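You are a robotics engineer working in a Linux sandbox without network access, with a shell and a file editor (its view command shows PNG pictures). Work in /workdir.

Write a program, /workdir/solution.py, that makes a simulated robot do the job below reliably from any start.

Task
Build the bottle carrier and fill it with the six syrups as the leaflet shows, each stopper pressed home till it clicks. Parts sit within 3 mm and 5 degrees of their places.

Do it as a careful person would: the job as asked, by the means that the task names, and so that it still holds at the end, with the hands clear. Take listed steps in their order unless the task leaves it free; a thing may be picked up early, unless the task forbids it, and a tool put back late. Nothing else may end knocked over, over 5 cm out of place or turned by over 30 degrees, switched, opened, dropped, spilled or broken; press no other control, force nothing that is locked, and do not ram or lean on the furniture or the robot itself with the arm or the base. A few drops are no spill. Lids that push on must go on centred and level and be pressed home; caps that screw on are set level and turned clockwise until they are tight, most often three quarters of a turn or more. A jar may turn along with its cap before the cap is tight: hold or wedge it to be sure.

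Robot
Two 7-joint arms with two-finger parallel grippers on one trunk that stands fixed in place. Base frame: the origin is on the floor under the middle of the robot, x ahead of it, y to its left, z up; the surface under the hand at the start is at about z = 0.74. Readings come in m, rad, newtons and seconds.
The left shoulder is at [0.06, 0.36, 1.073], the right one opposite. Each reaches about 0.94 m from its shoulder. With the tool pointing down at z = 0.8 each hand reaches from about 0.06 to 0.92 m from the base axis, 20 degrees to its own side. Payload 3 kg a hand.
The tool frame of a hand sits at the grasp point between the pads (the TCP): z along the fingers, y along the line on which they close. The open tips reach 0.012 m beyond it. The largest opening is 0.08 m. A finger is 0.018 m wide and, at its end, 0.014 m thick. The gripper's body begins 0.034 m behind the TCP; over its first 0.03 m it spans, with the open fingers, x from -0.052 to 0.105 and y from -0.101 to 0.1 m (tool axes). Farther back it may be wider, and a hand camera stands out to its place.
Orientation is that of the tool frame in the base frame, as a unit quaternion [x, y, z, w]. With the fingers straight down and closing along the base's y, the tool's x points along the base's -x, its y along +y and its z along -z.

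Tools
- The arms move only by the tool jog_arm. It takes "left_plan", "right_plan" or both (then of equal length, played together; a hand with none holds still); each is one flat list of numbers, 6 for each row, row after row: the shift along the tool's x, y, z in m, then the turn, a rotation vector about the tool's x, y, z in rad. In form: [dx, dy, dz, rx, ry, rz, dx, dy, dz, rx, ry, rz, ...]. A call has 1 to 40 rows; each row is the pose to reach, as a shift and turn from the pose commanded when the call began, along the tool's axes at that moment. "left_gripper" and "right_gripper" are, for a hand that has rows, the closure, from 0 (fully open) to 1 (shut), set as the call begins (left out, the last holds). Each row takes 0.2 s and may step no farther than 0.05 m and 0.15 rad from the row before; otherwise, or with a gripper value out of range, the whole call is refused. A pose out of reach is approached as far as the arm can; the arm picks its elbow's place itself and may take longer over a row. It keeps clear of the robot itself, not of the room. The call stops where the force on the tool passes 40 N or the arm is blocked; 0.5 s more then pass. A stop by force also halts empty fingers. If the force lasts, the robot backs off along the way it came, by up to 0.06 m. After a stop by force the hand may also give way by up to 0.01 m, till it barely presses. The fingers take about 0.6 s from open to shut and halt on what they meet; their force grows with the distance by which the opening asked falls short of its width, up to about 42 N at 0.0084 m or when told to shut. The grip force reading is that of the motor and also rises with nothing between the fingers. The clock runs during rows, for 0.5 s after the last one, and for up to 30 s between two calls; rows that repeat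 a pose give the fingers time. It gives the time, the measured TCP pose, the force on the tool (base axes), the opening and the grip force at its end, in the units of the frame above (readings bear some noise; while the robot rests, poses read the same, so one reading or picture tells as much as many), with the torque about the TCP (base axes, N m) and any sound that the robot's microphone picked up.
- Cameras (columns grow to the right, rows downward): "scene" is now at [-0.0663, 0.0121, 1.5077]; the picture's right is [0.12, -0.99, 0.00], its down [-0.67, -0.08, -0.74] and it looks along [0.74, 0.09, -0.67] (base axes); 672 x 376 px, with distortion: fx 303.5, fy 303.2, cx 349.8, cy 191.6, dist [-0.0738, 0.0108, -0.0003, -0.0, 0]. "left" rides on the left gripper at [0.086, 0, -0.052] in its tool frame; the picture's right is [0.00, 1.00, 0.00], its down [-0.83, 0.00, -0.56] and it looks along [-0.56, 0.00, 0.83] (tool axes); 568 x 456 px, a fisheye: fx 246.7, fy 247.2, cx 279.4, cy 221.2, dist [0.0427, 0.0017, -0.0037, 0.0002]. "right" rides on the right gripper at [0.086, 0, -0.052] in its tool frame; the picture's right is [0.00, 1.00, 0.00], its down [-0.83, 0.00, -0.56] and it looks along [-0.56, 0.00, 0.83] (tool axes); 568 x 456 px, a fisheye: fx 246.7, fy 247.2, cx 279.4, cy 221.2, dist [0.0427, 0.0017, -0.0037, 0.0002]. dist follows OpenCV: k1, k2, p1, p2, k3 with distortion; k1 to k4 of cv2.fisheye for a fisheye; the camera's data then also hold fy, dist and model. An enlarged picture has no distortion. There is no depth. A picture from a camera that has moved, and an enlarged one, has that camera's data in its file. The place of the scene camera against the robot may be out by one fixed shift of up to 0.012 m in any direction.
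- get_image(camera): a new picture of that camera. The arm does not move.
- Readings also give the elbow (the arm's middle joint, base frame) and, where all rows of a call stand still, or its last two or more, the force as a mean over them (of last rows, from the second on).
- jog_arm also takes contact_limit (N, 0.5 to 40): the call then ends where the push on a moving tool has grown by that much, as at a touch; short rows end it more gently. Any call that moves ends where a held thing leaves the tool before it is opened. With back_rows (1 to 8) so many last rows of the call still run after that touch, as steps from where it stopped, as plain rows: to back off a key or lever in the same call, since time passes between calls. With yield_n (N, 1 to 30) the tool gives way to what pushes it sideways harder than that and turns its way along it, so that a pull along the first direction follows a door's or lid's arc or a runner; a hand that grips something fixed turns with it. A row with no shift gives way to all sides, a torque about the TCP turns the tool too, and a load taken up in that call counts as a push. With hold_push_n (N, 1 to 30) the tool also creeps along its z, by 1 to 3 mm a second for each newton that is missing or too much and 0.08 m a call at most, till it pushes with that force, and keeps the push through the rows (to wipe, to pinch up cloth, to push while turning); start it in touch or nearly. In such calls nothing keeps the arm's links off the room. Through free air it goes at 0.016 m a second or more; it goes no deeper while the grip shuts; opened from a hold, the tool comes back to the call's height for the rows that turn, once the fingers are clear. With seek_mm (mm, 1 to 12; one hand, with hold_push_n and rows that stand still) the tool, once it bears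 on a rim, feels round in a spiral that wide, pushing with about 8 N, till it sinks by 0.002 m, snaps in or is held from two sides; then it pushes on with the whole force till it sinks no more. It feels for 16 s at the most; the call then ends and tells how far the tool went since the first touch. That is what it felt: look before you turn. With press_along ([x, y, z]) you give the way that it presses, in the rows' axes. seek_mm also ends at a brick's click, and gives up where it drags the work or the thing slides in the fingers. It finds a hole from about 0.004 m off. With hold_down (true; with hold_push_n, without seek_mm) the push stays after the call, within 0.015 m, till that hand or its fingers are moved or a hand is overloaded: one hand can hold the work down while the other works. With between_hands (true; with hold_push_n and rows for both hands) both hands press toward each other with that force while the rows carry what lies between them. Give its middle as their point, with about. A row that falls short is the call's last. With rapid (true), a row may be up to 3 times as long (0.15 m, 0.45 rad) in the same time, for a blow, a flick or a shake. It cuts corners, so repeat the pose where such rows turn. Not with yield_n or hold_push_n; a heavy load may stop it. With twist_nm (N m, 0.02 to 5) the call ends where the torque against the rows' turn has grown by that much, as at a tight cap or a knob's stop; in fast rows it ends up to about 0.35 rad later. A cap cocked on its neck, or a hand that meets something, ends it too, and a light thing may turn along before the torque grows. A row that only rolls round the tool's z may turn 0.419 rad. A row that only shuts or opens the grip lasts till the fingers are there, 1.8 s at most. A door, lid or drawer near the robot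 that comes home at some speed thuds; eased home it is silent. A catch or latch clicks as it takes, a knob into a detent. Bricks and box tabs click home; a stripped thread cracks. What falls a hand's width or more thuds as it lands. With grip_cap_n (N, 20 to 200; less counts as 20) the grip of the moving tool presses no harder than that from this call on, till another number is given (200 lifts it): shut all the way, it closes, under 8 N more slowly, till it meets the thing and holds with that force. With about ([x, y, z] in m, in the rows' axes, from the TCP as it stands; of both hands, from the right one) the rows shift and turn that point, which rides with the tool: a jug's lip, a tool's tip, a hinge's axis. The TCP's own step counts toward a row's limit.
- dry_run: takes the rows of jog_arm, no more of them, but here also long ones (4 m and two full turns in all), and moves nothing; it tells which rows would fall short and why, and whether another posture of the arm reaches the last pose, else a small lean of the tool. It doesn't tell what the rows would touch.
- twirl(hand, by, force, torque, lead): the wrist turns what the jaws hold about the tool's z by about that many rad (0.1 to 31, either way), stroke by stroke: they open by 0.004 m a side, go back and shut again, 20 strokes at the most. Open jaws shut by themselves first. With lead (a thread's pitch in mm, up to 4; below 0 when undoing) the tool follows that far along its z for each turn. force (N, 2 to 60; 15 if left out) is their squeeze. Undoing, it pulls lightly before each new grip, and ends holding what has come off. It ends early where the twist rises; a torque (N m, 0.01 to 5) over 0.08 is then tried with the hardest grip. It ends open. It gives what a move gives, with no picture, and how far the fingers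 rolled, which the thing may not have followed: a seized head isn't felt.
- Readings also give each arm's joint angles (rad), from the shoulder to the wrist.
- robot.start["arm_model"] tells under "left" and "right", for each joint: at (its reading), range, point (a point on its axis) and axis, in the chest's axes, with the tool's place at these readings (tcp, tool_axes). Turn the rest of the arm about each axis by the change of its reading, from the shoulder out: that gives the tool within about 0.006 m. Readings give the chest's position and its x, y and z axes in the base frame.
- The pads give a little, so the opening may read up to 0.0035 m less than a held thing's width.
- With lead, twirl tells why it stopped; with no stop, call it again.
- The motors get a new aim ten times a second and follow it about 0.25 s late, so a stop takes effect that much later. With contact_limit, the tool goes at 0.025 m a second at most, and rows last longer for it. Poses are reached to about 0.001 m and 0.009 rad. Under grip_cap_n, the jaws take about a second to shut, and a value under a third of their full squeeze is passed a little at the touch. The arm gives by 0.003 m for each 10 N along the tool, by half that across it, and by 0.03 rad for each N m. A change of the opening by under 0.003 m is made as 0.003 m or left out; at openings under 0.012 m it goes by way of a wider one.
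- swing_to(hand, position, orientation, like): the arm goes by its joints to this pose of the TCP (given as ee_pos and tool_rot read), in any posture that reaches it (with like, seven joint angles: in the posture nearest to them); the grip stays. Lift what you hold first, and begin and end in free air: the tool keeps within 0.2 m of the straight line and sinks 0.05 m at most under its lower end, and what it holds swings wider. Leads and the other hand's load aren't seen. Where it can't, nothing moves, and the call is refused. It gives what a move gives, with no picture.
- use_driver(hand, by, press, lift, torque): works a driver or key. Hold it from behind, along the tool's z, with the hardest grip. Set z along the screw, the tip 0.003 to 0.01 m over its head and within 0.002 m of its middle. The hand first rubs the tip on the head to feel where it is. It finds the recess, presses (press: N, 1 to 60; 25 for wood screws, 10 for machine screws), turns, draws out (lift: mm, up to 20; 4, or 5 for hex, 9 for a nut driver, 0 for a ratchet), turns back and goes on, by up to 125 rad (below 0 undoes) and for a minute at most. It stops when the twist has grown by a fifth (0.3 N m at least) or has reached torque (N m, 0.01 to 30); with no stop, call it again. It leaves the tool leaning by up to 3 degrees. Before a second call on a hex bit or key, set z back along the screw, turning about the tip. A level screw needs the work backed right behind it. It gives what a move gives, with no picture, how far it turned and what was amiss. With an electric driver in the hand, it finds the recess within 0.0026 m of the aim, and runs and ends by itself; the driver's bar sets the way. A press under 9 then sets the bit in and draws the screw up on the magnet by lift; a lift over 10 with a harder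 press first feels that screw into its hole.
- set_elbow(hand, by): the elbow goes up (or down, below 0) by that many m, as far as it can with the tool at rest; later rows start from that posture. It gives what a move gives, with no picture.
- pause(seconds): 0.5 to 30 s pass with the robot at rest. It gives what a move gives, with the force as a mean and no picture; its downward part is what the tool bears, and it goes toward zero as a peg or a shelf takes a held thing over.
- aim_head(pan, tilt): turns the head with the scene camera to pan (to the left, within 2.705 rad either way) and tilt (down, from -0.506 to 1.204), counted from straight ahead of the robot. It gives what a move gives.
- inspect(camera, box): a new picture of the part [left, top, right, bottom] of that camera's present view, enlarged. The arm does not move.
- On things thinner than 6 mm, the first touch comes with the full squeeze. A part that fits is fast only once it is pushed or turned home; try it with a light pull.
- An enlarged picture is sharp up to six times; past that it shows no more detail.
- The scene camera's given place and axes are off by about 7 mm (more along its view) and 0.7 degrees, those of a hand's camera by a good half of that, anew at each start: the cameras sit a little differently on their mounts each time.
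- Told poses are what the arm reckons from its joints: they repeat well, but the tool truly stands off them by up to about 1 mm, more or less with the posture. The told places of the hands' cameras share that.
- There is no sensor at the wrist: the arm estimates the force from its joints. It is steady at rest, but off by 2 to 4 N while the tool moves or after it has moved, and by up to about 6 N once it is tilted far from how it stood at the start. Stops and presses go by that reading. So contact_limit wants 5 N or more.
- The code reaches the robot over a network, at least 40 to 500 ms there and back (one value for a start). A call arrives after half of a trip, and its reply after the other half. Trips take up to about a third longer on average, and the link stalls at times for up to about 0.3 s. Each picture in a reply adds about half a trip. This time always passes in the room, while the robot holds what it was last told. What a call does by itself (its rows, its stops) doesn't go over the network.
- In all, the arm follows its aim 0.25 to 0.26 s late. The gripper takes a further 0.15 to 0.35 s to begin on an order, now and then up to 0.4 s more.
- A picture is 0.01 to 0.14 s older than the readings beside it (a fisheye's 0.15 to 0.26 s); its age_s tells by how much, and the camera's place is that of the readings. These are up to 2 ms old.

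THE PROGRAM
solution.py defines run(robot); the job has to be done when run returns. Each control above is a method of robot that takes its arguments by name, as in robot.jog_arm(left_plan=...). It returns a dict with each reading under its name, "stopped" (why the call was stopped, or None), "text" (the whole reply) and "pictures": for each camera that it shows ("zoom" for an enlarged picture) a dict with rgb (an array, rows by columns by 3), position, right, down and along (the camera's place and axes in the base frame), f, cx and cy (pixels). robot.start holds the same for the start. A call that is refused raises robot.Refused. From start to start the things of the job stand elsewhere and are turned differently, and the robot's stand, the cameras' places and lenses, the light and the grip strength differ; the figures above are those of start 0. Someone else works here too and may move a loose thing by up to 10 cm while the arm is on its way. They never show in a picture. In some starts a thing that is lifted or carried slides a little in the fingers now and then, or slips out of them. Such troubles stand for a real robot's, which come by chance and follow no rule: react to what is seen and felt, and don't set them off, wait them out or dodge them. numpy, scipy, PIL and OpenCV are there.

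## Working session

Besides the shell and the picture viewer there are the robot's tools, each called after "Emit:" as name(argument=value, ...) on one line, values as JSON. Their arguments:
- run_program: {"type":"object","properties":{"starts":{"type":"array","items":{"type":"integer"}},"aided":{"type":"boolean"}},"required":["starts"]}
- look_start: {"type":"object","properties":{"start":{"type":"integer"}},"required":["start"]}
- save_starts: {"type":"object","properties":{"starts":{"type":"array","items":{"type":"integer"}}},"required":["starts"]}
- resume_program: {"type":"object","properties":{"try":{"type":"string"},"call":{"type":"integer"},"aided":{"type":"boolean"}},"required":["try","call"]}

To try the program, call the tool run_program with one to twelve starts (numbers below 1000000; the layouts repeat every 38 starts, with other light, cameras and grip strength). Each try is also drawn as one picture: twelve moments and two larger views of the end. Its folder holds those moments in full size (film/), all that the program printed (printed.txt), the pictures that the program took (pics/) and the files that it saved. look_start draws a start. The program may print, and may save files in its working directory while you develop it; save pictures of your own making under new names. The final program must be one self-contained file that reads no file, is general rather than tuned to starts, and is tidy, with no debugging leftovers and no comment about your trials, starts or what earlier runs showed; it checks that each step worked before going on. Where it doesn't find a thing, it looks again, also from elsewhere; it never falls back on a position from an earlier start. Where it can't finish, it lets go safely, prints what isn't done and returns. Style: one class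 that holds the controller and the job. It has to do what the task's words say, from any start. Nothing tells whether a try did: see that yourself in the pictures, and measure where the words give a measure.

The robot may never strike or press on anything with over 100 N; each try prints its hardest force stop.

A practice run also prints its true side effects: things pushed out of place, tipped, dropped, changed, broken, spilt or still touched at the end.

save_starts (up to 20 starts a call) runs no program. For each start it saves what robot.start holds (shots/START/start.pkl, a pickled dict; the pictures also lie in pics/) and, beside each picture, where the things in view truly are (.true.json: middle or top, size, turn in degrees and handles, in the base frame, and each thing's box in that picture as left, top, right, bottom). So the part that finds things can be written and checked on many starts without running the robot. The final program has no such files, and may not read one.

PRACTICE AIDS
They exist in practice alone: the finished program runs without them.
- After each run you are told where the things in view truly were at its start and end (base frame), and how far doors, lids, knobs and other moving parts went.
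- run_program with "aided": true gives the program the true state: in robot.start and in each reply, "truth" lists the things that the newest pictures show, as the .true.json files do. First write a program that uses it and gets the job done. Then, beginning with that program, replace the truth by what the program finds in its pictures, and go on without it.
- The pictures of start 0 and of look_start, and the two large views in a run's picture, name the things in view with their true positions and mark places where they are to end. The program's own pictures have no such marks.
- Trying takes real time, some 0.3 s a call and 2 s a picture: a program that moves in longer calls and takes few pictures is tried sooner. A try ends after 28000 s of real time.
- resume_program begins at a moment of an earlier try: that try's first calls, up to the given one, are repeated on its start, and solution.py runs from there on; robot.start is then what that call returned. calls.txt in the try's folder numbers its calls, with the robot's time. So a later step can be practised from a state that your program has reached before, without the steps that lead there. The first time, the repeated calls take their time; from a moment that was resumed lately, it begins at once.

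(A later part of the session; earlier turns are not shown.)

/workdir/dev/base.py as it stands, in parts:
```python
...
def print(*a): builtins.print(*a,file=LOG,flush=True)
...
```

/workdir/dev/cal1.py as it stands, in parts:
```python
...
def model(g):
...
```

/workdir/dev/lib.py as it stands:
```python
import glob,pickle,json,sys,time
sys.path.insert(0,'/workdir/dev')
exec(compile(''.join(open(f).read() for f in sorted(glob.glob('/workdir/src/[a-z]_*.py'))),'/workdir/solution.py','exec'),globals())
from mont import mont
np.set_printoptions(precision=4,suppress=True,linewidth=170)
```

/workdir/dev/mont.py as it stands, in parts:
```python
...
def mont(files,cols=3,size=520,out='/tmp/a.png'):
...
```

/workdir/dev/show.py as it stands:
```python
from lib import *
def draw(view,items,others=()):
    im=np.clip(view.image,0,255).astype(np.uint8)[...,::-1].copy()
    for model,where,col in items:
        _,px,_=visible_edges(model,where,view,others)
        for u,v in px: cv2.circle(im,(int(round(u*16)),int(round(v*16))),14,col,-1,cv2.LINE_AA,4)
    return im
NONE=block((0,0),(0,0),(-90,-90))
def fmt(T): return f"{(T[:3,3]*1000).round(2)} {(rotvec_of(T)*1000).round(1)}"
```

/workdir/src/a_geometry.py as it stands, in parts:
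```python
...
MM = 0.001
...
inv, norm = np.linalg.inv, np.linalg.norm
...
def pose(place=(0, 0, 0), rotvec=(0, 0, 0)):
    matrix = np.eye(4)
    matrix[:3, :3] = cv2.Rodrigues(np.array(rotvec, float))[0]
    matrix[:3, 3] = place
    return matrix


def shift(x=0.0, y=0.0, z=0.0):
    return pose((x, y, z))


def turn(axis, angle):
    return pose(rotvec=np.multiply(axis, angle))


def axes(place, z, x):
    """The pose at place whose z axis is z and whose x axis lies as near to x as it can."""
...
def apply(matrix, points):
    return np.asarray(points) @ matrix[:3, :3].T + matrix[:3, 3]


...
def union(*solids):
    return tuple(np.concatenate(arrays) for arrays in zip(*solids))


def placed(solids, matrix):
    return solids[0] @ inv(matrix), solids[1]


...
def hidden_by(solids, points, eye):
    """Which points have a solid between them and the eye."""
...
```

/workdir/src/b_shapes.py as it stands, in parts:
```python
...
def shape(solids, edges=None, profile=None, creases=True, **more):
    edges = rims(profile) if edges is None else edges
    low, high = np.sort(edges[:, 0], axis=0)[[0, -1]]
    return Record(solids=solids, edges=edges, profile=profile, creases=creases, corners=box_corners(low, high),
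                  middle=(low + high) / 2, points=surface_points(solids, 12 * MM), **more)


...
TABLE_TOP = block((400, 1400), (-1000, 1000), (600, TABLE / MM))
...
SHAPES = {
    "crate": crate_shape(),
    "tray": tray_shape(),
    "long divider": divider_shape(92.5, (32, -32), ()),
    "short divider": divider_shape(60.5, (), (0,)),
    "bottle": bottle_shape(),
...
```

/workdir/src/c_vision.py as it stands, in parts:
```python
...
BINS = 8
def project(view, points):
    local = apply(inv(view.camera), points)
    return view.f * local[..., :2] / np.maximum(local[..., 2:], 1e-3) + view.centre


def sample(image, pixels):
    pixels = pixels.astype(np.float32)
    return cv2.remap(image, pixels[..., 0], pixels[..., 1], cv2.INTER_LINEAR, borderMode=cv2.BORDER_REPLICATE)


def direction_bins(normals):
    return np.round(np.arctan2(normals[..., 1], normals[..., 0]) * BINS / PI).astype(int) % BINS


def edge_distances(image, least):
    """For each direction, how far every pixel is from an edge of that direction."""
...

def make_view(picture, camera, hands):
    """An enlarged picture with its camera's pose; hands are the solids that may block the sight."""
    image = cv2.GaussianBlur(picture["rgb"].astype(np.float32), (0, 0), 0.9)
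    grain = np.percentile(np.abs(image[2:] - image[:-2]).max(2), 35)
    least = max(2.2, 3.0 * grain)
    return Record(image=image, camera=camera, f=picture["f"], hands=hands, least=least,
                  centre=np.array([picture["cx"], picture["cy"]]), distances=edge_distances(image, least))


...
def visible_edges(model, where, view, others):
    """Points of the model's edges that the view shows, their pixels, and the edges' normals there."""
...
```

Emit:
run_program(starts=[0,2,3,6,8,10,15,19])

```text
start 0: the program ran to its end; ended at 36 s after 23 calls; force stops 0; side effects: none; picture: runs/009_start0/film.png
truly, at the start (base frame, m): carrier crate middle [0.8, 0.142, 0.77], turned 68.0 degrees; handle post middle [0.77, -0.184, 0.762], turned 0.0 degrees; locking peg middle [0.61, -0.169, 0.761], turned -90.0 degrees; short divider middle [0.662, -0.041, 0.78], turned 0.0 degrees; handle post middle [0.797, -0.29, 0.762], turned 167.0 degrees; locking peg middle [0.611, -0.254, 0.761], turned -90.0 degrees; short divider middle [0.818, -0.041, 0.78], turned 0.0 degrees; long divider middle [0.77, -0.081, 0.78], turned 0.0 degrees; handle rod middle [0.77, -0.122, 0.764], turned 0.0 degrees; raspberry syrup bottle middle [0.62, 0.555, 0.826], turned -90.0 degrees; raspberry syrup bottle middle [0.8, 0.555, 0.826], turned -90.0 degrees; quince syrup bottle middle [0.71, 0.555, 0.826], turned -90.0 degrees; quince syrup bottle middle [0.71, 0.46, 0.826], turned -90.0 degrees; mint syrup bottle middle [0.8, 0.46, 0.826], turned -90.0 degrees; mint syrup bottle middle [0.62, 0.46, 0.826], turned -90.0 degrees; cork stopper middle [0.615, 0.385, 0.758], turned -90.0 degrees
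truly, at the end (base frame, m): carrier crate middle [0.8, 0.142, 0.77], turned 68.0 degrees; handle post middle [0.77, -0.184, 0.762], turned 0.0 degrees; locking peg middle [0.61, -0.169, 0.761], turned -90.0 degrees; short divider middle [0.662, -0.041, 0.78], turned 0.0 degrees; handle post middle [0.797, -0.29, 0.762], turned 167.0 degrees; locking peg middle [0.611, -0.254, 0.761], turned -90.0 degrees; short divider middle [0.818, -0.041, 0.78], turned 0.0 degrees; long divider middle [0.77, -0.081, 0.78], turned 0.0 degrees; handle rod middle [0.77, -0.122, 0.764], turned 0.0 degrees; raspberry syrup bottle middle [0.62, 0.555, 0.826], turned -90.0 degrees; raspberry syrup bottle middle [0.8, 0.555, 0.826], turned -90.0 degrees; quince syrup bottle middle [0.71, 0.555, 0.826], turned -90.0 degrees; quince syrup bottle middle [0.71, 0.46, 0.826], turned -90.0 degrees; mint syrup bottle middle [0.8, 0.46, 0.826], turned -90.0 degrees; mint syrup bottle middle [0.62, 0.46, 0.826], turned -90.0 degrees; cork stopper middle [0.615, 0.385, 0.758], turned -90.0 degrees

start 2: the program ran to its end; ended at 38 s after 23 calls; force stops 0; side effects: none; picture: runs/009_start2/film.png
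truly, at the start (base frame, m): carrier crate middle [0.712, 0.157, 0.77], turned -158.0 degrees; handle post middle [0.768, -0.198, 0.762], turned 3.0 degrees; locking peg middle [0.608, -0.19, 0.761], turned -87.0 degrees; short divider middle [0.654, -0.06, 0.78], turned 3.0 degrees; handle post middle [0.779, -0.327, 0.758], turned -19.0 degrees; locking peg middle [0.612, -0.275, 0.761], turned -87.0 degrees; short divider middle [0.81, -0.052, 0.78], turned 3.0 degrees; long divider middle [0.763, -0.095, 0.78], turned 3.0 degrees; handle rod middle [0.765, -0.135, 0.764], turned 3.0 degrees; raspberry syrup bottle middle [0.623, 0.54, 0.826], turned -93.0 degrees; raspberry syrup bottle middle [0.803, 0.531, 0.826], turned -93.0 degrees; quince syrup bottle middle [0.713, 0.535, 0.826], turned -93.0 degrees; quince syrup bottle middle [0.709, 0.44, 0.826], turned -93.0 degrees; mint syrup bottle middle [0.799, 0.436, 0.826], turned -93.0 degrees; mint syrup bottle middle [0.619, 0.445, 0.826], turned -93.0 degrees; cork stopper middle [0.611, 0.37, 0.758], turned -93.0 degrees
truly, at the end (base frame, m): carrier crate middle [0.712, 0.157, 0.77], turned -158.0 degrees; handle post middle [0.768, -0.198, 0.762], turned 3.0 degrees; locking peg middle [0.608, -0.19, 0.761], turned -87.0 degrees; short divider middle [0.654, -0.06, 0.78], turned 3.0 degrees; handle post middle [0.779, -0.327, 0.758], turned -19.0 degrees; locking peg middle [0.612, -0.275, 0.761], turned -87.0 degrees; short divider middle [0.81, -0.052, 0.78], turned 3.0 degrees; long divider middle [0.763, -0.095, 0.78], turned 3.0 degrees; handle rod middle [0.765, -0.135, 0.764], turned 3.0 degrees; raspberry syrup bottle middle [0.623, 0.54, 0.826], turned -93.0 degrees; raspberry syrup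 bottle middle [0.803, 0.531, 0.826], turned -93.0 degrees; quince syrup bottle middle [0.713, 0.535, 0.826], turned -93.0 degrees; quince syrup bottle middle [0.709, 0.44, 0.826], turned -93.0 degrees; mint syrup bottle middle [0.799, 0.436, 0.826], turned -93.0 degrees; mint syrup bottle middle [0.619, 0.445, 0.826], turned -93.0 degrees; cork stopper middle [0.611, 0.37, 0.758], turned -93.0 degrees

start 3: the program ran to its end; ended at 39 s after 23 calls; force stops 0; side effects: none; picture: runs/009_start3/film.png
truly, at the start (base frame, m): carrier crate middle [0.776, 0.1, 0.77], turned -165.0 degrees; handle post middle [0.751, -0.212, 0.762], turned 1.0 degrees; locking peg middle [0.59, -0.201, 0.761], turned -89.0 degrees; short divider middle [0.639, -0.072, 0.78], turned 1.0 degrees; handle post middle [0.787, -0.324, 0.761], turned 166.0 degrees; locking peg middle [0.592, -0.286, 0.761], turned -89.0 degrees; short divider middle [0.795, -0.068, 0.78], turned 1.0 degrees; long divider middle [0.748, -0.109, 0.78], turned 1.0 degrees; handle rod middle [0.749, -0.15, 0.764], turned 1.0 degrees; raspberry syrup bottle middle [0.617, 0.515, 0.826], turned -87.0 degrees; raspberry syrup bottle middle [0.797, 0.523, 0.826], turned -87.0 degrees; quince syrup bottle middle [0.707, 0.519, 0.826], turned -87.0 degrees; quince syrup bottle middle [0.71, 0.41, 0.826], turned -8.0 degrees; mint syrup bottle middle [0.797, 0.443, 0.826], turned -13.0 degrees; mint syrup bottle middle [0.621, 0.42, 0.826], turned -87.0 degrees; cork stopper middle [0.62, 0.345, 0.758], turned -87.0 degrees
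truly, at the end (base frame, m): carrier crate middle [0.776, 0.1, 0.77], turned -165.0 degrees; handle post middle [0.751, -0.212, 0.762], turned 1.0 degrees; locking peg middle [0.59, -0.201, 0.761], turned -89.0 degrees; short divider middle [0.639, -0.072, 0.78], turned 1.0 degrees; handle post middle [0.787, -0.324, 0.761], turned 166.0 degrees; locking peg middle [0.592, -0.286, 0.761], turned -89.0 degrees; short divider middle [0.795, -0.068, 0.78], turned 1.0 degrees; long divider middle [0.748, -0.109, 0.78], turned 1.0 degrees; handle rod middle [0.749, -0.15, 0.764], turned 1.0 degrees; raspberry syrup bottle middle [0.617, 0.515, 0.826], turned -87.0 degrees; raspberry syrup bottle middle [0.797, 0.523, 0.826], turned -87.0 degrees; quince syrup bottle middle [0.707, 0.519, 0.826], turned -87.0 degrees; quince syrup bottle middle [0.71, 0.41, 0.826], turned -8.0 degrees; mint syrup bottle middle [0.797, 0.443, 0.826], turned -13.0 degrees; mint syrup bottle middle [0.621, 0.42, 0.826], turned -87.0 degrees; cork stopper middle [0.62, 0.345, 0.758], turned -87.0 degrees

start 6: the program ran to its end; ended at 36 s after 23 calls; force stops 0; side effects: none; picture: runs/009_start6/film.png
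truly, at the start (base frame, m): carrier crate middle [0.763, 0.066, 0.77], turned -148.0 degrees; handle post middle [0.817, -0.271, 0.762], turned -3.0 degrees; locking peg middle [0.658, -0.247, 0.761], turned -93.0 degrees; short divider middle [0.718, -0.122, 0.78], turned -3.0 degrees; handle post middle [0.865, -0.401, 0.758], turned -7.0 degrees; locking peg middle [0.653, -0.331, 0.761], turned -93.0 degrees; short divider middle [0.873, -0.131, 0.78], turned -3.0 degrees; long divider middle [0.823, -0.168, 0.78], turned -3.0 degrees; handle rod middle [0.821, -0.209, 0.764], turned -3.0 degrees; raspberry syrup bottle middle [0.662, 0.457, 0.826], turned -92.0 degrees; raspberry syrup bottle middle [0.842, 0.452, 0.826], turned -92.0 degrees; quince syrup bottle middle [0.752, 0.454, 0.826], turned -92.0 degrees; quince syrup bottle middle [0.749, 0.36, 0.826], turned -92.0 degrees; mint syrup bottle middle [0.839, 0.357, 0.826], turned -92.0 degrees; mint syrup bottle middle [0.659, 0.362, 0.826], turned -92.0 degrees; cork stopper middle [0.651, 0.288, 0.758], turned -92.0 degrees
truly, at the end (base frame, m): carrier crate middle [0.763, 0.066, 0.77], turned -148.0 degrees; handle post middle [0.817, -0.271, 0.762], turned -3.0 degrees; locking peg middle [0.658, -0.247, 0.761], turned -93.0 degrees; short divider middle [0.718, -0.122, 0.78], turned -3.0 degrees; handle post middle [0.865, -0.401, 0.758], turned -7.0 degrees; locking peg middle [0.653, -0.331, 0.761], turned -93.0 degrees; short divider middle [0.873, -0.131, 0.78], turned -3.0 degrees; long divider middle [0.823, -0.168, 0.78], turned -3.0 degrees; handle rod middle [0.821, -0.209, 0.764], turned -3.0 degrees; raspberry syrup bottle middle [0.662, 0.457, 0.826], turned -92.0 degrees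; raspberry syrup bottle middle [0.842, 0.452, 0.826], turned -92.0 degrees; quince syrup bottle middle [0.752, 0.454, 0.826], turned -92.0 degrees; quince syrup bottle middle [0.749, 0.36, 0.826], turned -92.0 degrees; mint syrup bottle middle [0.839, 0.357, 0.826], turned -92.0 degrees; mint syrup bottle middle [0.659, 0.362, 0.826], turned -92.0 degrees; cork stopper middle [0.651, 0.288, 0.758], turned -92.0 degrees

start 8: the program ran to its end; ended at 36 s after 23 calls; force stops 0; side effects: none; picture: runs/009_start8/film.png
truly, at the start (base frame, m): carrier crate middle [0.77, 0.094, 0.77], turned 20.0 degrees; handle post middle [0.766, -0.254, 0.762], turned 3.0 degrees; locking peg middle [0.605, -0.248, 0.761], turned -87.0 degrees; short divider middle [0.65, -0.117, 0.78], turned 3.0 degrees; handle post middle [0.729, -0.435, 0.746], turned -179.0 degrees; locking peg middle [0.61, -0.333, 0.761], turned -87.0 degrees; short divider middle [0.806, -0.109, 0.78], turned 3.0 degrees; long divider middle [0.76, -0.151, 0.78], turned 3.0 degrees; handle rod middle [0.762, -0.192, 0.764], turned 3.0 degrees; raspberry syrup bottle middle [0.627, 0.491, 0.826], turned -90.0 degrees; raspberry syrup bottle middle [0.807, 0.49, 0.826], turned -90.0 degrees; quince syrup bottle middle [0.717, 0.49, 0.826], turned -90.0 degrees; quince syrup bottle middle [0.717, 0.395, 0.826], turned -90.0 degrees; mint syrup bottle middle [0.807, 0.395, 0.826], turned -90.0 degrees; mint syrup bottle middle [0.627, 0.396, 0.826], turned -90.0 degrees; cork stopper middle [0.621, 0.321, 0.758], turned -90.0 degrees
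truly, at the end (base frame, m): carrier crate middle [0.77, 0.094, 0.77], turned 20.0 degrees; handle post middle [0.766, -0.254, 0.762], turned 3.0 degrees; locking peg middle [0.605, -0.248, 0.761], turned -87.0 degrees; short divider middle [0.65, -0.117, 0.78], turned 3.0 degrees; handle post middle [0.729, -0.435, 0.746], turned -179.0 degrees; locking peg middle [0.61, -0.333, 0.761], turned -87.0 degrees; short divider middle [0.806, -0.109, 0.78], turned 3.0 degrees; long divider middle [0.76, -0.151, 0.78], turned 3.0 degrees; handle rod middle [0.762, -0.192, 0.764], turned 3.0 degrees; raspberry syrup bottle middle [0.627, 0.491, 0.826], turned -90.0 degrees; raspberry syrup bottle middle [0.807, 0.49, 0.826], turned -90.0 degrees; quince syrup bottle middle [0.717, 0.49, 0.826], turned -90.0 degrees; quince syrup bottle middle [0.717, 0.395, 0.826], turned -90.0 degrees; mint syrup bottle middle [0.807, 0.395, 0.826], turned -90.0 degrees; mint syrup bottle middle [0.627, 0.396, 0.826], turned -90.0 degrees; cork stopper middle [0.621, 0.321, 0.758], turned -90.0 degrees

start 10: the program ran to its end; ended at 41 s after 23 calls; force stops 0; side effects: none; picture: runs/009_start10/film.png
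truly, at the start (base frame, m): carrier crate middle [0.771, 0.056, 0.77], turned 112.0 degrees; handle post middle [0.82, -0.28, 0.762], turned 0.0 degrees; locking peg middle [0.66, -0.265, 0.761], turned -90.0 degrees; short divider middle [0.712, -0.137, 0.78], turned 0.0 degrees; handle post middle [0.711, -0.441, 0.746], turned 175.0 degrees; locking peg middle [0.66, -0.35, 0.761], turned -90.0 degrees; short divider middle [0.868, -0.137, 0.78], turned 0.0 degrees; long divider middle [0.82, -0.177, 0.78], turned 0.0 degrees; handle rod middle [0.82, -0.218, 0.764], turned 0.0 degrees; raspberry syrup bottle middle [0.654, 0.462, 0.826], turned -86.0 degrees; raspberry syrup bottle middle [0.834, 0.475, 0.826], turned -86.0 degrees; quince syrup bottle middle [0.744, 0.469, 0.826], turned -86.0 degrees; quince syrup bottle middle [0.751, 0.374, 0.826], turned -86.0 degrees; mint syrup bottle middle [0.841, 0.38, 0.826], turned -86.0 degrees; mint syrup bottle middle [0.661, 0.368, 0.826], turned -86.0 degrees; cork stopper middle [0.661, 0.292, 0.758], turned -86.0 degrees
truly, at the end (base frame, m): carrier crate middle [0.771, 0.056, 0.77], turned 112.0 degrees; handle post middle [0.82, -0.28, 0.762], turned 0.0 degrees; locking peg middle [0.66, -0.265, 0.761], turned -90.0 degrees; short divider middle [0.712, -0.137, 0.78], turned 0.0 degrees; handle post middle [0.711, -0.441, 0.746], turned 175.0 degrees; locking peg middle [0.66, -0.35, 0.761], turned -90.0 degrees; short divider middle [0.868, -0.137, 0.78], turned 0.0 degrees; long divider middle [0.82, -0.177, 0.78], turned 0.0 degrees; handle rod middle [0.82, -0.218, 0.764], turned 0.0 degrees; raspberry syrup bottle middle [0.654, 0.462, 0.826], turned -86.0 degrees; raspberry syrup bottle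 middle [0.834, 0.475, 0.826], turned -86.0 degrees; quince syrup bottle middle [0.744, 0.469, 0.826], turned -86.0 degrees; quince syrup bottle middle [0.751, 0.374, 0.826], turned -86.0 degrees; mint syrup bottle middle [0.841, 0.38, 0.826], turned -86.0 degrees; mint syrup bottle middle [0.661, 0.368, 0.826], turned -86.0 degrees; cork stopper middle [0.661, 0.292, 0.758], turned -86.0 degrees

start 15: the program ran to its end; ended at 48 s after 24 calls; force stops 0; side effects: none; picture: runs/009_start15/film.png
truly, at the start (base frame, m): carrier crate middle [0.739, -0.008, 0.77], turned 19.0 degrees; handle post middle [0.76, -0.308, 0.762], turned -2.0 degrees; locking peg middle [0.601, -0.287, 0.761], turned -92.0 degrees; short divider middle [0.657, -0.161, 0.78], turned -2.0 degrees; handle post middle [0.792, -0.458, 0.757], turned -51.0 degrees; locking peg middle [0.598, -0.372, 0.761], turned -92.0 degrees; short divider middle [0.813, -0.167, 0.78], turned -2.0 degrees; long divider middle [0.764, -0.205, 0.78], turned -2.0 degrees; handle rod middle [0.762, -0.246, 0.764], turned -2.0 degrees; raspberry syrup bottle middle [0.609, 0.429, 0.826], turned -87.0 degrees; raspberry syrup bottle middle [0.789, 0.437, 0.826], turned -87.0 degrees; quince syrup bottle middle [0.699, 0.433, 0.826], turned -87.0 degrees; quince syrup bottle middle [0.703, 0.338, 0.826], turned -87.0 degrees; mint syrup bottle middle [0.793, 0.342, 0.826], turned -87.0 degrees; mint syrup bottle middle [0.613, 0.334, 0.826], turned -87.0 degrees; cork stopper middle [0.612, 0.259, 0.758], turned -87.0 degrees
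truly, at the end (base frame, m): carrier crate middle [0.739, -0.008, 0.77], turned 19.0 degrees; handle post middle [0.76, -0.308, 0.762], turned -2.0 degrees; locking peg middle [0.601, -0.287, 0.761], turned -92.0 degrees; short divider middle [0.657, -0.161, 0.78], turned -2.0 degrees; handle post middle [0.792, -0.458, 0.757], turned -51.0 degrees; locking peg middle [0.598, -0.372, 0.761], turned -92.0 degrees; short divider middle [0.813, -0.167, 0.78], turned -2.0 degrees; long divider middle [0.764, -0.205, 0.78], turned -2.0 degrees; handle rod middle [0.762, -0.246, 0.764], turned -2.0 degrees; raspberry syrup bottle middle [0.609, 0.429, 0.826], turned -87.0 degrees; raspberry syrup bottle middle [0.789, 0.437, 0.826], turned -87.0 degrees; quince syrup bottle middle [0.699, 0.433, 0.826], turned -87.0 degrees; quince syrup bottle middle [0.703, 0.338, 0.826], turned -87.0 degrees; mint syrup bottle middle [0.793, 0.342, 0.826], turned -87.0 degrees; mint syrup bottle middle [0.613, 0.334, 0.826], turned -87.0 degrees; cork stopper middle [0.612, 0.259, 0.758], turned -87.0 degrees

start 19: the program ran to its end; ended at 43 s after 23 calls; force stops 0; side effects: none; picture: runs/009_start19/film.png
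truly, at the start (base frame, m): carrier crate middle [0.722, 0.115, 0.77], turned -118.0 degrees; handle post middle [0.77, -0.222, 0.762], turned 1.0 degrees; locking peg middle [0.61, -0.208, 0.761], turned -89.0 degrees; short divider middle [0.661, -0.08, 0.78], turned 1.0 degrees; handle post middle [0.767, -0.361, 0.757], turned 25.0 degrees; locking peg middle [0.611, -0.293, 0.761], turned -89.0 degrees; short divider middle [0.817, -0.078, 0.78], turned 1.0 degrees; long divider middle [0.769, -0.119, 0.78], turned 1.0 degrees; handle rod middle [0.77, -0.159, 0.764], turned 1.0 degrees; raspberry syrup bottle middle [0.613, 0.532, 0.826], turned -88.0 degrees; raspberry syrup bottle middle [0.793, 0.54, 0.826], turned -88.0 degrees; quince syrup bottle middle [0.703, 0.536, 0.826], turned -88.0 degrees; quince syrup bottle middle [0.707, 0.441, 0.826], turned -88.0 degrees; mint syrup bottle middle [0.797, 0.445, 0.826], turned -88.0 degrees; mint syrup bottle middle [0.617, 0.437, 0.826], turned -88.0 degrees; cork stopper middle [0.615, 0.362, 0.758], turned -88.0 degrees
truly, at the end (base frame, m): carrier crate middle [0.722, 0.115, 0.77], turned -118.0 degrees; handle post middle [0.77, -0.222, 0.762], turned 1.0 degrees; locking peg middle [0.61, -0.208, 0.761], turned -89.0 degrees; short divider middle [0.661, -0.08, 0.78], turned 1.0 degrees; handle post middle [0.767, -0.361, 0.757], turned 25.0 degrees; locking peg middle [0.611, -0.293, 0.761], turned -89.0 degrees; short divider middle [0.817, -0.078, 0.78], turned 1.0 degrees; long divider middle [0.769, -0.119, 0.78], turned 1.0 degrees; handle rod middle [0.77, -0.159, 0.764], turned 1.0 degrees; raspberry syrup bottle middle [0.613, 0.532, 0.826], turned -88.0 degrees; raspberry syrup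 bottle middle [0.793, 0.54, 0.826], turned -88.0 degrees; quince syrup bottle middle [0.703, 0.536, 0.826], turned -88.0 degrees; quince syrup bottle middle [0.707, 0.441, 0.826], turned -88.0 degrees; mint syrup bottle middle [0.797, 0.445, 0.826], turned -88.0 degrees; mint syrup bottle middle [0.617, 0.437, 0.826], turned -88.0 degrees; cork stopper middle [0.615, 0.362, 0.758], turned -88.0 degrees
```

```bash
cd /workdir
for s in 0 2 3 6 8 10 15 19; do head -2 runs/009_start$s/log.txt | cut -c1-60 | tr '\n' ' '; echo; done; ls runs/009_start15/pics/*.png | xargs -n1 basename | tr '\n' ' '
cat >> dev/show.py <<'E'
def load_views(run):
    d=pickle.load(open(f'/workdir/runs/{run}/views.pkl','rb')); out=[]
    for v in d['views']:
        pic=dict(v['picture'],rgb=cv2.imread(f"/workdir/runs/{run}/pics/{v['n']:03d}_zoom.png")[...,::-1])
        out.append(make_view(pic,v['camera'],v['hands']))
    return out
def truth(s):
    T={}
    for c in ('scene','left','right'):
        for t in json.load(open(f'/workdir/shots/{s}/pics/000_{c}.true.json'))['things']: T[t['name'],tuple(t['centre'])]=t
    return list(T.values())
def bgr(v): return np.clip(v.image,0,255).astype(np.uint8)[...,::-1].copy()
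E
cat > dev/t.py <<'E'
from show import *
ims=[]
for s in (15,6,3): ims+=[bgr(v) for v in load_views(f'009_start{s}')[4:]]
mont(ims,6,330)
E
python3 dev/t.py
```

```text
left True [0.4 1.9 2.2][-8.  5.  5.] right True [3.1 2.9 4.6][ 0. -5.  3.] 
left True [ 3.1 -3.  -3.1][-2. -5. -0.] right True [-0.8  1.7 -0.2][-1. -4.  1.] 
left True [-1.7  2.4  4.6][-4.  6. 13.] right True [-3.9  1.2  0.4][-1.  2. -2.] 
left True [-1.2  2.5  0.4][-1.  1.  6.] right True [ 4.6 -0.5  0.8][2. 4. 3.] 
left True [-1.6  2.4 -1.9][ 8. -2. -3.] right True [ -0.4   0.4 -10.1][-5.  1.  1.] 
left True [0.9 1.3 0.1][0. 3. 2.] right True [  0.3   2.5 -10. ][-5.  0.  5.] 
left True [ 2.4 -2.2 -1.7][-10.   3.  -1.] right True [-1.5  1.7 -3.7][ 4. -3.  1.] 
left True [-0.5  1.2 -7. ][-8.  5. -1.] right True [-2.6  1.   7.1][-3.  0.  5.] 
000_left.png 000_right.png 000_scene.png 001_zoom.png 002_zoom.png 003_zoom.png 004_zoom.png 013_zoom.png 016_zoom.png 018_zoom.png 025_zoom.png 028_zoom.png 030_zoom.png [ WARN:0@0.505] global loadsave.cpp:275 findDecoder imread_('/workdir/runs/009_start15/pics/011_zoom.png'): can't open/read file: check file path/integrity
Traceback (most recent call last):
  File "/workdir/dev/t.py", line 3, in <module>
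    for s in (15,6,3): ims+=[bgr(v) for v in load_views(f'009_start{s}')[4:]]
                                             ~~~~~~~~~~^^^^^^^^^^^^^^^^^
  File "/workdir/dev/show.py", line 13, in load_views
    pic=dict(v['picture'],rgb=cv2.imread(f"/workdir/runs/{run}/pics/{v['n']:03d}_zoom.png")[...,::-1])
                              ~~~~~~~~~~~~~~~~~~~~~~~~~~~~~~~~~~~~~~~~~~~~~~~~~~~~~~~~~~~~~^^^^^^^^^^
TypeError: 'NoneType' object is not subscriptable
```

View /tmp/a.png

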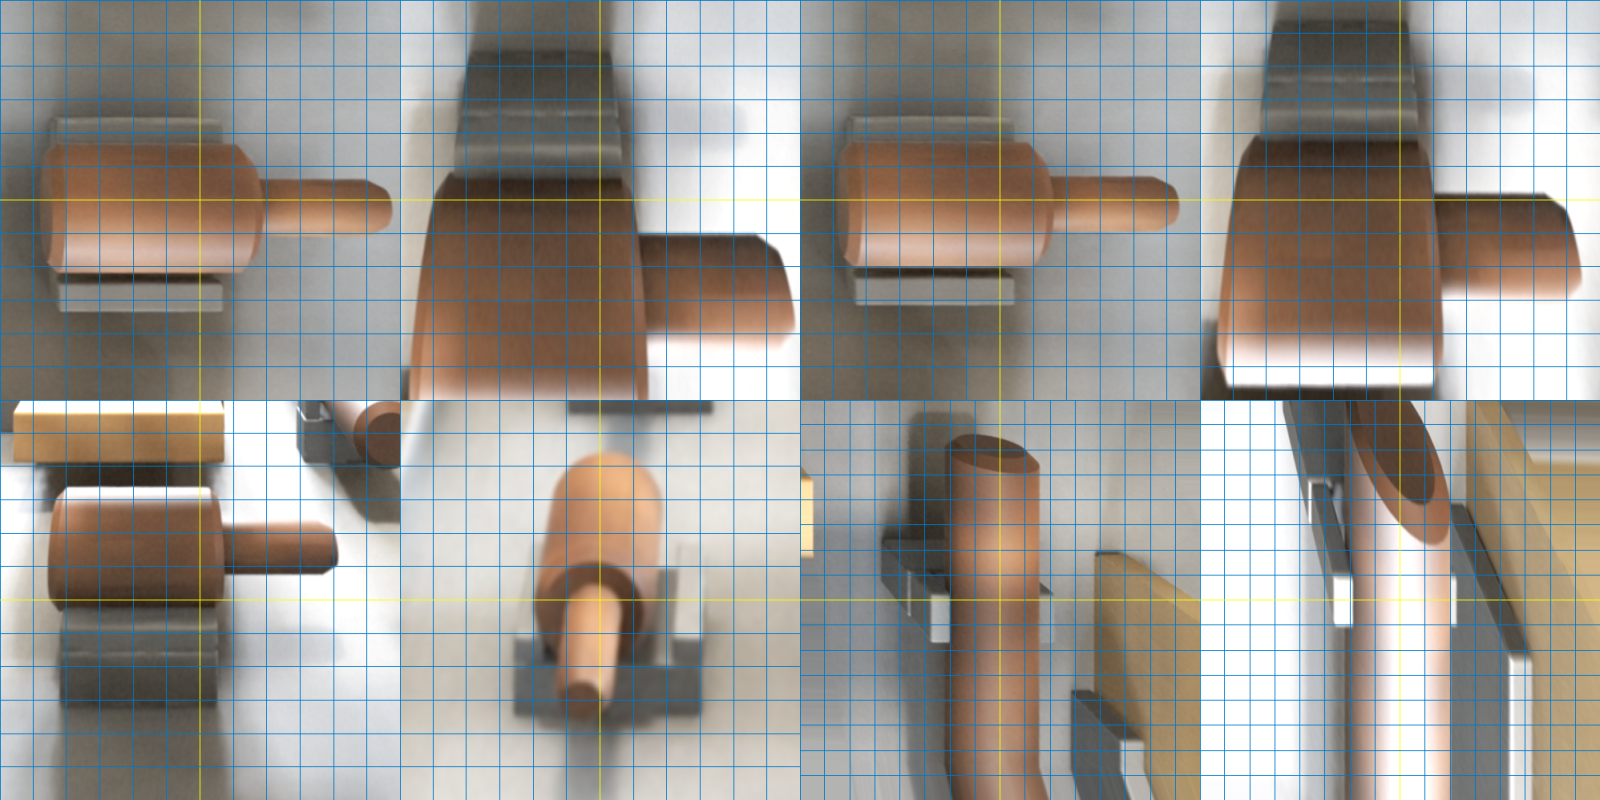

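```bash
cd /workdir && python3 - <<'E'
s=open('dev/show.py').read()
s=s[:s.index('def load_views')]+'''def zoom_files(run): return sorted(glob.glob(f'/workdir/runs/{run}/pics/*_zoom.png'),key=lambda f:int(f.split('/')[-1].split('_')[0]))
def load_views(run,sel=None):
    d=pickle.load(open(f'/workdir/runs/{run}/views.pkl','rb')); out=[]; F=zoom_files(run)
    for i,(v,f) in enumerate(zip(d['views'],F)):
        if sel is None or i in sel: out.append(make_view(dict(v['picture'],rgb=cv2.imread(f)[...,::-1]),v['camera'],v['hands']))
    return out
'''+s[s.index('def truth'):]
open('dev/show.py','w').write(s)
E
rm -f /tmp/a.png; python3 dev/t.py; tail -12 runs/009_start15/calls.txt | cut -c1-150; grep -v "^left\|^right" runs/009_start15/log.txt | cut -c1-200 | head -20
```

```text
13 21.0 s inspect
14 23.5 s jog_arm
15 23.9 s inspect
16 30.1 s jog_arm
17 32.1 s jog_arm
18 38.1 s jog_arm
19 40.3 s jog_arm
20 40.6 s inspect
21 43.6 s jog_arm
22 43.9 s inspect
23 46.9 s jog_arm
24 47.2 s inspect
#5 t3.4 l n2 [0.6176, 0.3082, 1.0799] F[0.1, -1.1, -1.6] g80.1/0.1 
#6 t4.6 r n2 [0.4787, -0.1922, 1.0805] F[-0.6, -0.2, -0.2] g80.1/0.1 
#7 t7.6 l n7 [0.4513, 0.499, 1.0998] F[0.4, 0.7, -1.5] g80.1/0.0 
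#8 t9.6 l n2 [0.4499, 0.5002, 1.0996] F[0.9, 0.5, -1.7] g80.1/0.0 
#9 t15.6 r n26 [0.634, -0.0036, 1.0955] F[-0.8, 0.5, -1.7] g80.1/0.1 
#10 t17.8 r n7 [0.6698, 0.0396, 1.0996] F[-1.8, -1.5, -1.9] g80.1/0.1 
#12 t20.7 r n7 [0.6696, -0.18, 1.0997] F[-1.1, 0.8, -1.1] g80.1/0.0 
#14 t23.5 r n7 [0.6697, -0.4007, 1.1001] F[-0.7, 0.0, -0.9] g80.1/0.0 
#16 t30.1 r n26 [0.4917, -0.4813, 1.0996] F[-0.4, 0.5, -0.3] g80.1/0.0 
#17 t32.1 r n6 [0.4497, -0.4998, 1.1] F[-0.2, 0.7, -0.2] g80.1/0.1 
#18 t38.1 l n26 [0.6282, 0.2158, 1.1] F[-1.5, 1.8, -1.8] g80.1/0.1 
#19 t40.3 l n7 [0.67, 0.1502, 1.1001] F[-0.3, 0.7, -1.6] g80.1/0.0 
#21 t43.6 l n6 [0.6697, 0.3504, 1.1004] F[0.8, -0.1, -0.8] g80.1/0.0 
#23 t46.9 l n6 [0.6698, 0.5494, 1.0995] F[0.1, 1.1, -0.2] g80.1/0.0 
```

View /tmp/a.png

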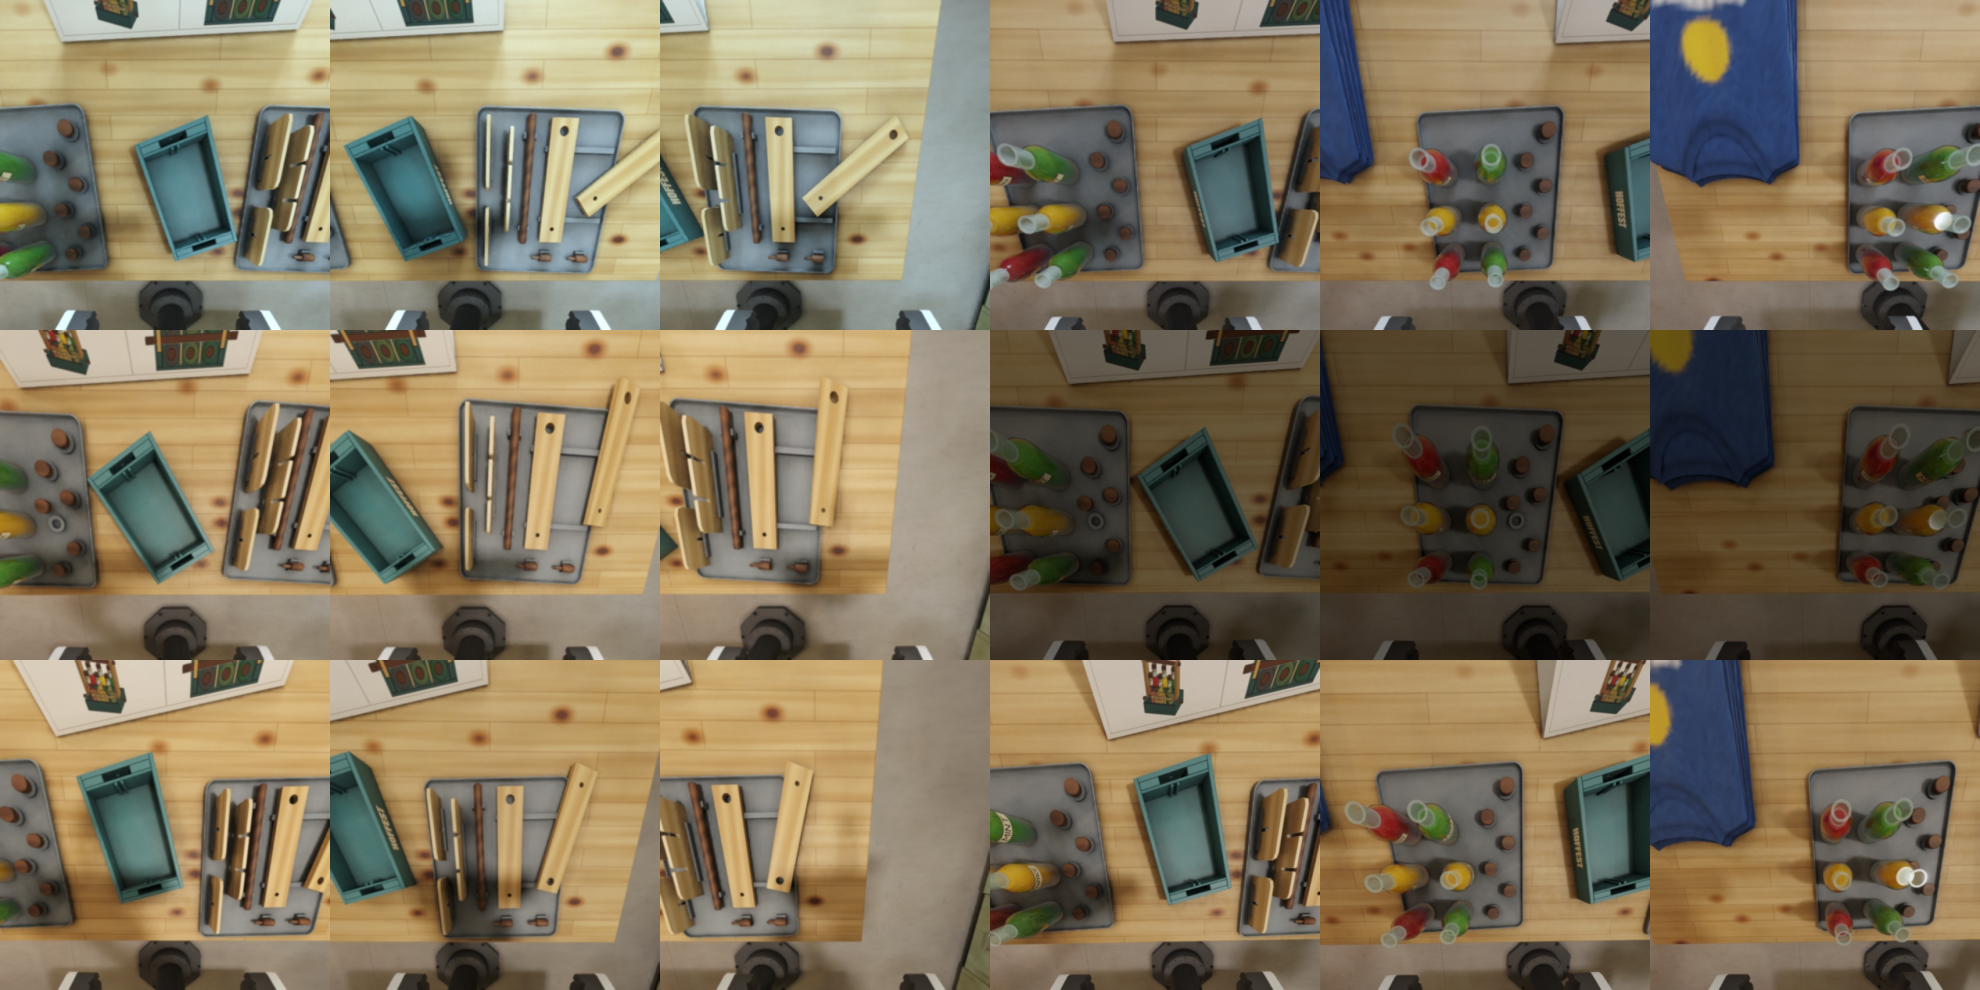

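```bash
cd /workdir && cat > src/d_search.py <<'E'
# ------------------------------------------------------------------------------------ search

CELL = 1.5 * MM
GRID = np.stack(np.meshgrid(np.arange(0.42, 1.08, CELL), np.arange(-0.72, 0.8, CELL)), -1).astype(np.float32)
WOOD = (190, 148, 88)


def white_balance(views):
    """Gains that give the table's wood a standard colour."""
    colours = np.vstack([view.image[::4, ::4].reshape(-1, 3) for view in views])
    red, green, blue = (colours + 1).T
    wood = colours[(blue < 0.85 * green) & (green < 1.1 * red) & (green > 0.6 * red)]
    return WOOD / np.median(wood, axis=0)


def surface_colours(model, where, views, others):
    """Hue in degrees, saturation and brightness of the model's surface wherever it is in sight."""
    points, colours = apply(where, model.points), [np.zeros((1, 3), np.float32)]
    centred = points + 0.15 * (apply(where, model.middle) - points)
    for view in views:
        pixels = project(view, centred)
        seen = ((pixels > 0) & (pixels < view.image.shape[1::-1])).all(1)
        seen &= ~hidden_by(union(placed(model.solids, where), view.hands, *others), points, view.camera[:3, 3])
        colours.append(sample(view.image, pixels[None])[0, seen])
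    return cv2.cvtColor(np.vstack(colours)[None] / 255, cv2.COLOR_RGB2HSV)[0]


def edge_layer(views, height):
    """For each direction, how near the cells of a level plane are to an edge in all views."""
    total, weights = np.zeros((BINS, *GRID.shape[:2]), np.float32), np.zeros(GRID.shape[:2], np.float32)
    for view in views:
        eye = view.camera[:3, 3]
        rows = np.abs(GRID[:, 0, 1] - eye[1]) < 0.75 * (eye[2] - height) + 0.05
        pixels = project(view, np.dstack([GRID[rows], np.full(GRID[rows].shape[:2], height)]))
        weight = ((pixels > 3) & (pixels < np.array(view.image.shape[1::-1]) - 4)).all(2)
        weight = weight / (1 + ((GRID[rows, :, 1] - eye[1]) / 0.2) ** 2)
        total[:, rows] += weight / (1 + (edge_distances(sample(view.image, pixels), view.least) / 1.6) ** 2)
        weights[rows] += weight
    return total / (weights + 0.15)


def outline(model, rest):
    """Points and level normals of the edges that a resting model shows from straight above."""
    above = Record(camera=axes((0, 0, 4), -Z, X), f=3200, centre=np.array([500, 500]),
                   image=np.empty((1000, 1000, 0)), hands=TABLE_TOP)
    points, _, normals = visible_edges(model, rest, above, ())
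    chosen = np.random.default_rng(0).permutation(len(points))[:70]
    return points[chosen], normals[chosen] * (1, -1)


def likely_poses(model, rests, layer, count):
    """The poses on the table at which the model's outline meets the most edges, best first."""
    border = int(0.17 / CELL)
    size = np.array(GRID.shape[:2]) - 2 * border + 2 * int(0.08 / CELL)
    best, poses, choice = np.zeros(size, np.float32), [], np.zeros(size, int)
    for rest, sweep in rests:
        points, normals = outline(model, rest)
        layers = [layer(round(z / 0.005)) for z in points[:, 2]]
        steps = max(1, int(sweep * norm(points[:, :2], axis=1).max() / 0.004))
        for angle in np.arange(steps) * sweep / steps:
            spin = turn(Z, angle)
            cells = np.round(apply(spin, points)[:, :2] / CELL).astype(int) + border
            score = np.zeros(size, np.float32)
            for edges, direction, (x, y) in zip(layers, direction_bins(normals @ spin[:2, :2].T), cells):
                score += edges[direction, y:y + size[0], x:x + size[1]]
            better = score / len(points) > best
            best[better], choice[better] = score[better] / len(points), len(poses)
            poses.append(spin @ rest)
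    peaks = np.argwhere(best >= np.maximum(cv2.dilate(best, np.ones((13, 13))), 0.25))
    peaks = sorted(map(tuple, peaks), key=lambda peak: -best[peak])[:count]
    return [(best[peak], shift(*GRID[peak] + (border - int(0.09 / CELL)) * CELL) @ poses[choice[peak]]) for peak in peaks]


E
python3 - <<'E'
s=open('/workdir/src/d_search.py').read()
a=s.index('def likely_poses')
s=s[:a]+'''def likely_poses(model, rests, layer, count):
    """The poses on the table at which the model's outline meets the most edges, best first."""
    size = GRID.shape[:2]
    best, choice, poses = np.zeros(size, np.uint16), np.zeros(size, np.uint16), []
    for rest, sweep in rests:
        points, normals = outline(model, rest)
        layers = [layer(round(z / LAYER)) for z in points[:, 2]]
        steps = max(1, int(sweep * norm(points[:, :2], axis=1).max() / 0.0045))
        for angle in np.arange(steps) * sweep / steps:
            spin, score = turn(Z, angle), np.zeros(size, np.uint16)
            cells = np.round(apply(spin, points)[:, :2] / CELL).astype(int) + BORDER
            for edges, direction, (x, y) in zip(layers, direction_bins(normals @ spin[:2, :2].T), cells):
                score += edges[direction, y:y + size[0], x:x + size[1]]
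            choice[score > best] = len(poses)
            best = np.maximum(best, score)
            poses.append(spin @ rest)
    peaks = np.argwhere(best >= np.maximum(cv2.dilate(best, np.ones((13, 13))), 0.25 * 255 * OUTLINE))
    peaks = sorted(map(tuple, peaks), key=best.__getitem__, reverse=True)[:count]
    return [(best[peak] / 255 / OUTLINE, shift(*GRID[peak]) @ poses[choice[peak]]) for peak in peaks]


'''
s=s.replace("CELL = 1.5 * MM\nGRID = np.stack(np.meshgrid(np.arange(0.42, 1.08, CELL), np.arange(-0.72, 0.8, CELL)), -1).astype(np.float32)","CELL, LAYER, BORDER, OUTLINE = 1.5 * MM, 4 * MM, 150, 64\nGRID = np.stack(np.meshgrid(np.arange(0.5, 1.02, CELL), np.arange(-0.66, 0.74, CELL)), -1)")
s=s.replace("    return total / (weights + 0.15)\n","    return np.pad((255 * total / (weights + 0.15)).astype(np.uint8), ((0, 0), (BORDER, BORDER), (BORDER, BORDER)))\n")
s=s.replace("chosen = np.random.default_rng(0).permutation(len(points))[:70]","chosen = np.linspace(0, len(points) - 1, OUTLINE).astype(int)")
open('/workdir/src/d_search.py','w').write(s)
s=open('/workdir/src/c_vision.py').read()
s=s.replace('def make_view(picture, camera, hands):','def make_view(picture, camera, hands, gains=1.0):').replace('picture["rgb"].astype(np.float32), (0, 0), 0.9)','(picture["rgb"] * gains).astype(np.float32), (0, 0), 0.9)')
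open('/workdir/src/c_vision.py','w').write(s)
s=open('/workdir/dev/show.py').read()
s=s.replace('def truth(s)','''def survey_views(s):
    vs=load_views(f'009_start{s}',range(4,10)); out=[]
    for grp in (vs[:3],vs[3:]):
        g=white_balance(grp)
        for v in grp:
            v.image=(v.image*g).astype(np.float32); v.least=max(2.2,3*np.percentile(np.abs(v.image[2:]-v.image[:-2]).max(2),35)); v.distances=edge_distances(v.image,v.least); v.g=g; out.append(v)
    return out
def at(kind,c,z,x): return axes(c,z,x)@pose(-SHAPES[kind].middle)
def true_pose(t):
    n=t['name']; a=np.radians(t['yaw']); e=np.array([np.cos(a),np.sin(a),0]); c=np.array(t['centre'])
    kind=next(k for k in ('crate','long divider','short divider','bottle','stopper','post','peg','rod') if k in n)
    if kind in('post','peg','rod'): return kind,at(kind,c,e,Z)
    if kind=='bottle': return kind,pose((c[0],c[1],t['foot_top_z'][0]))
    return kind,at(kind,c,Z,e)
def truth(s)''')
open('/workdir/dev/show.py','w').write(s)
E
cat > dev/t.py <<'E'
from show import *
R={}
for s in (0,2,3,6,8,10,15,19):
    vs=survey_views(s); print(s,vs[0].g.round(2),vs[3].g.round(2),[round(float(v.least),1) for v in vs])
    P=[(t,*true_pose(t)) for t in truth(s)]
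    for t,k,W in P:
        if t['tilt'] and k=='post': continue
        oth=[placed(SHAPES[k2].solids,W2) for t2,k2,W2 in P if t2 is not t]
        near=[v for v in vs if abs(v.camera[1,3]-W[1,3])<0.25]
        m=SHAPES[k]
        if k=='bottle': m=Record(**vars(m)); m.points=m.points[(m.points[:,2]>0.03)&(m.points[:,2]<0.12)]
        c=surface_colours(m,W,near,oth); c[:,0]=(c[:,0]+60)%360-60
        R.setdefault(t['name'],[]).append(np.percentile(c,[20,50,80],axis=0))
    tray=sample(vs[1].image,project(vs[1],np.array([[[P[0][0]['centre'][0],0,0]]])))
for k,v in R.items():
    v=np.array(v); print(k[:16].ljust(16),len(v),*[f"{n}: {v[:,0,i].min():.2f} [{v[:,1,i].min():.2f} {v[:,1,i].max():.2f}] {v[:,2,i].max():.2f} |" for i,n in enumerate('HSV')])
E
python3 dev/t.py
```

```text
0 [1.35 1.32 1.14] [1.4  1.52 1.53] [4.7, 4.2, 3.2, 7.8, 7.7, 7.3]
2 [1.09 1.01 0.9 ] [1.22 1.14 1.05] [5.8, 5.5, 4.8, 6.1, 5.8, 5.5]
3 [1.02 0.97 0.87] [1.15 1.12 1.02] [3.7, 3.2, 2.4, 4.5, 4.1, 3.9]
6 [0.99 0.94 0.82] [2.51 2.41 2.26] [4.1, 3.7, 2.8, 6.2, 5.4, 5.3]
8 [0.95 0.86 0.77] [0.95 0.93 0.85] [4.5, 4.3, 3.5, 4.3, 3.9, 3.5]
10 [1.11 1.04 0.93] [1.16 1.13 1.05] [4.1, 3.4, 2.5, 6.3, 5.7, 5.5]
15 [1.01 0.85 0.7 ] [1.2  1.13 0.97] [4.1, 4.1, 3.2, 4.5, 4.1, 3.8]
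19 [1.22 1.16 1.03] [1.28 1.27 1.2 ] [4.2, 4.1, 3.2, 5.7, 5.0, 4.7]
carrier crate    8 H: 112.06 [133.02 159.14] 163.86 | S: 0.18 [0.22 0.30] 0.37 | V: 0.15 [0.28 0.40] 0.55 |
handle post      11 H: 33.35 [34.33 40.18] 41.46 | S: 0.47 [0.50 0.59] 0.67 | V: 0.55 [0.68 0.99] 1.02 |
locking peg      16 H: 21.18 [21.96 28.47] 30.37 | S: 0.44 [0.49 0.59] 0.64 | V: 0.22 [0.30 0.51] 0.60 |
short divider    16 H: 30.32 [32.06 36.86] 39.17 | S: 0.39 [0.51 0.65] 0.67 | V: 0.22 [0.37 0.49] 0.63 |
long divider     8 H: 30.25 [32.45 37.06] 40.01 | S: 0.32 [0.45 0.60] 0.66 | V: 0.25 [0.33 0.49] 0.65 |
handle rod       8 H: 21.38 [22.12 26.24] 27.38 | S: 0.49 [0.54 0.62] 0.65 | V: 0.21 [0.29 0.41] 0.49 |
raspberry syrup  16 H: 2.15 [8.45 18.53] 28.20 | S: 0.34 [0.61 0.74] 0.88 | V: 0.30 [0.37 0.55] 0.62 |
quince syrup bot 16 H: 31.25 [35.01 40.99] 44.79 | S: 0.42 [0.63 0.85] 0.92 | V: 0.41 [0.48 0.73] 0.88 |
mint syrup bottl 16 H: 47.46 [69.17 89.80] 98.64 | S: 0.25 [0.44 0.65] 0.77 | V: 0.26 [0.31 0.41] 0.52 |
cork stopper     8 H: 21.59 [22.52 27.32] 29.02 | S: 0.40 [0.48 0.69] 0.72 | V: 0.15 [0.23 0.31] 0.46 |
```

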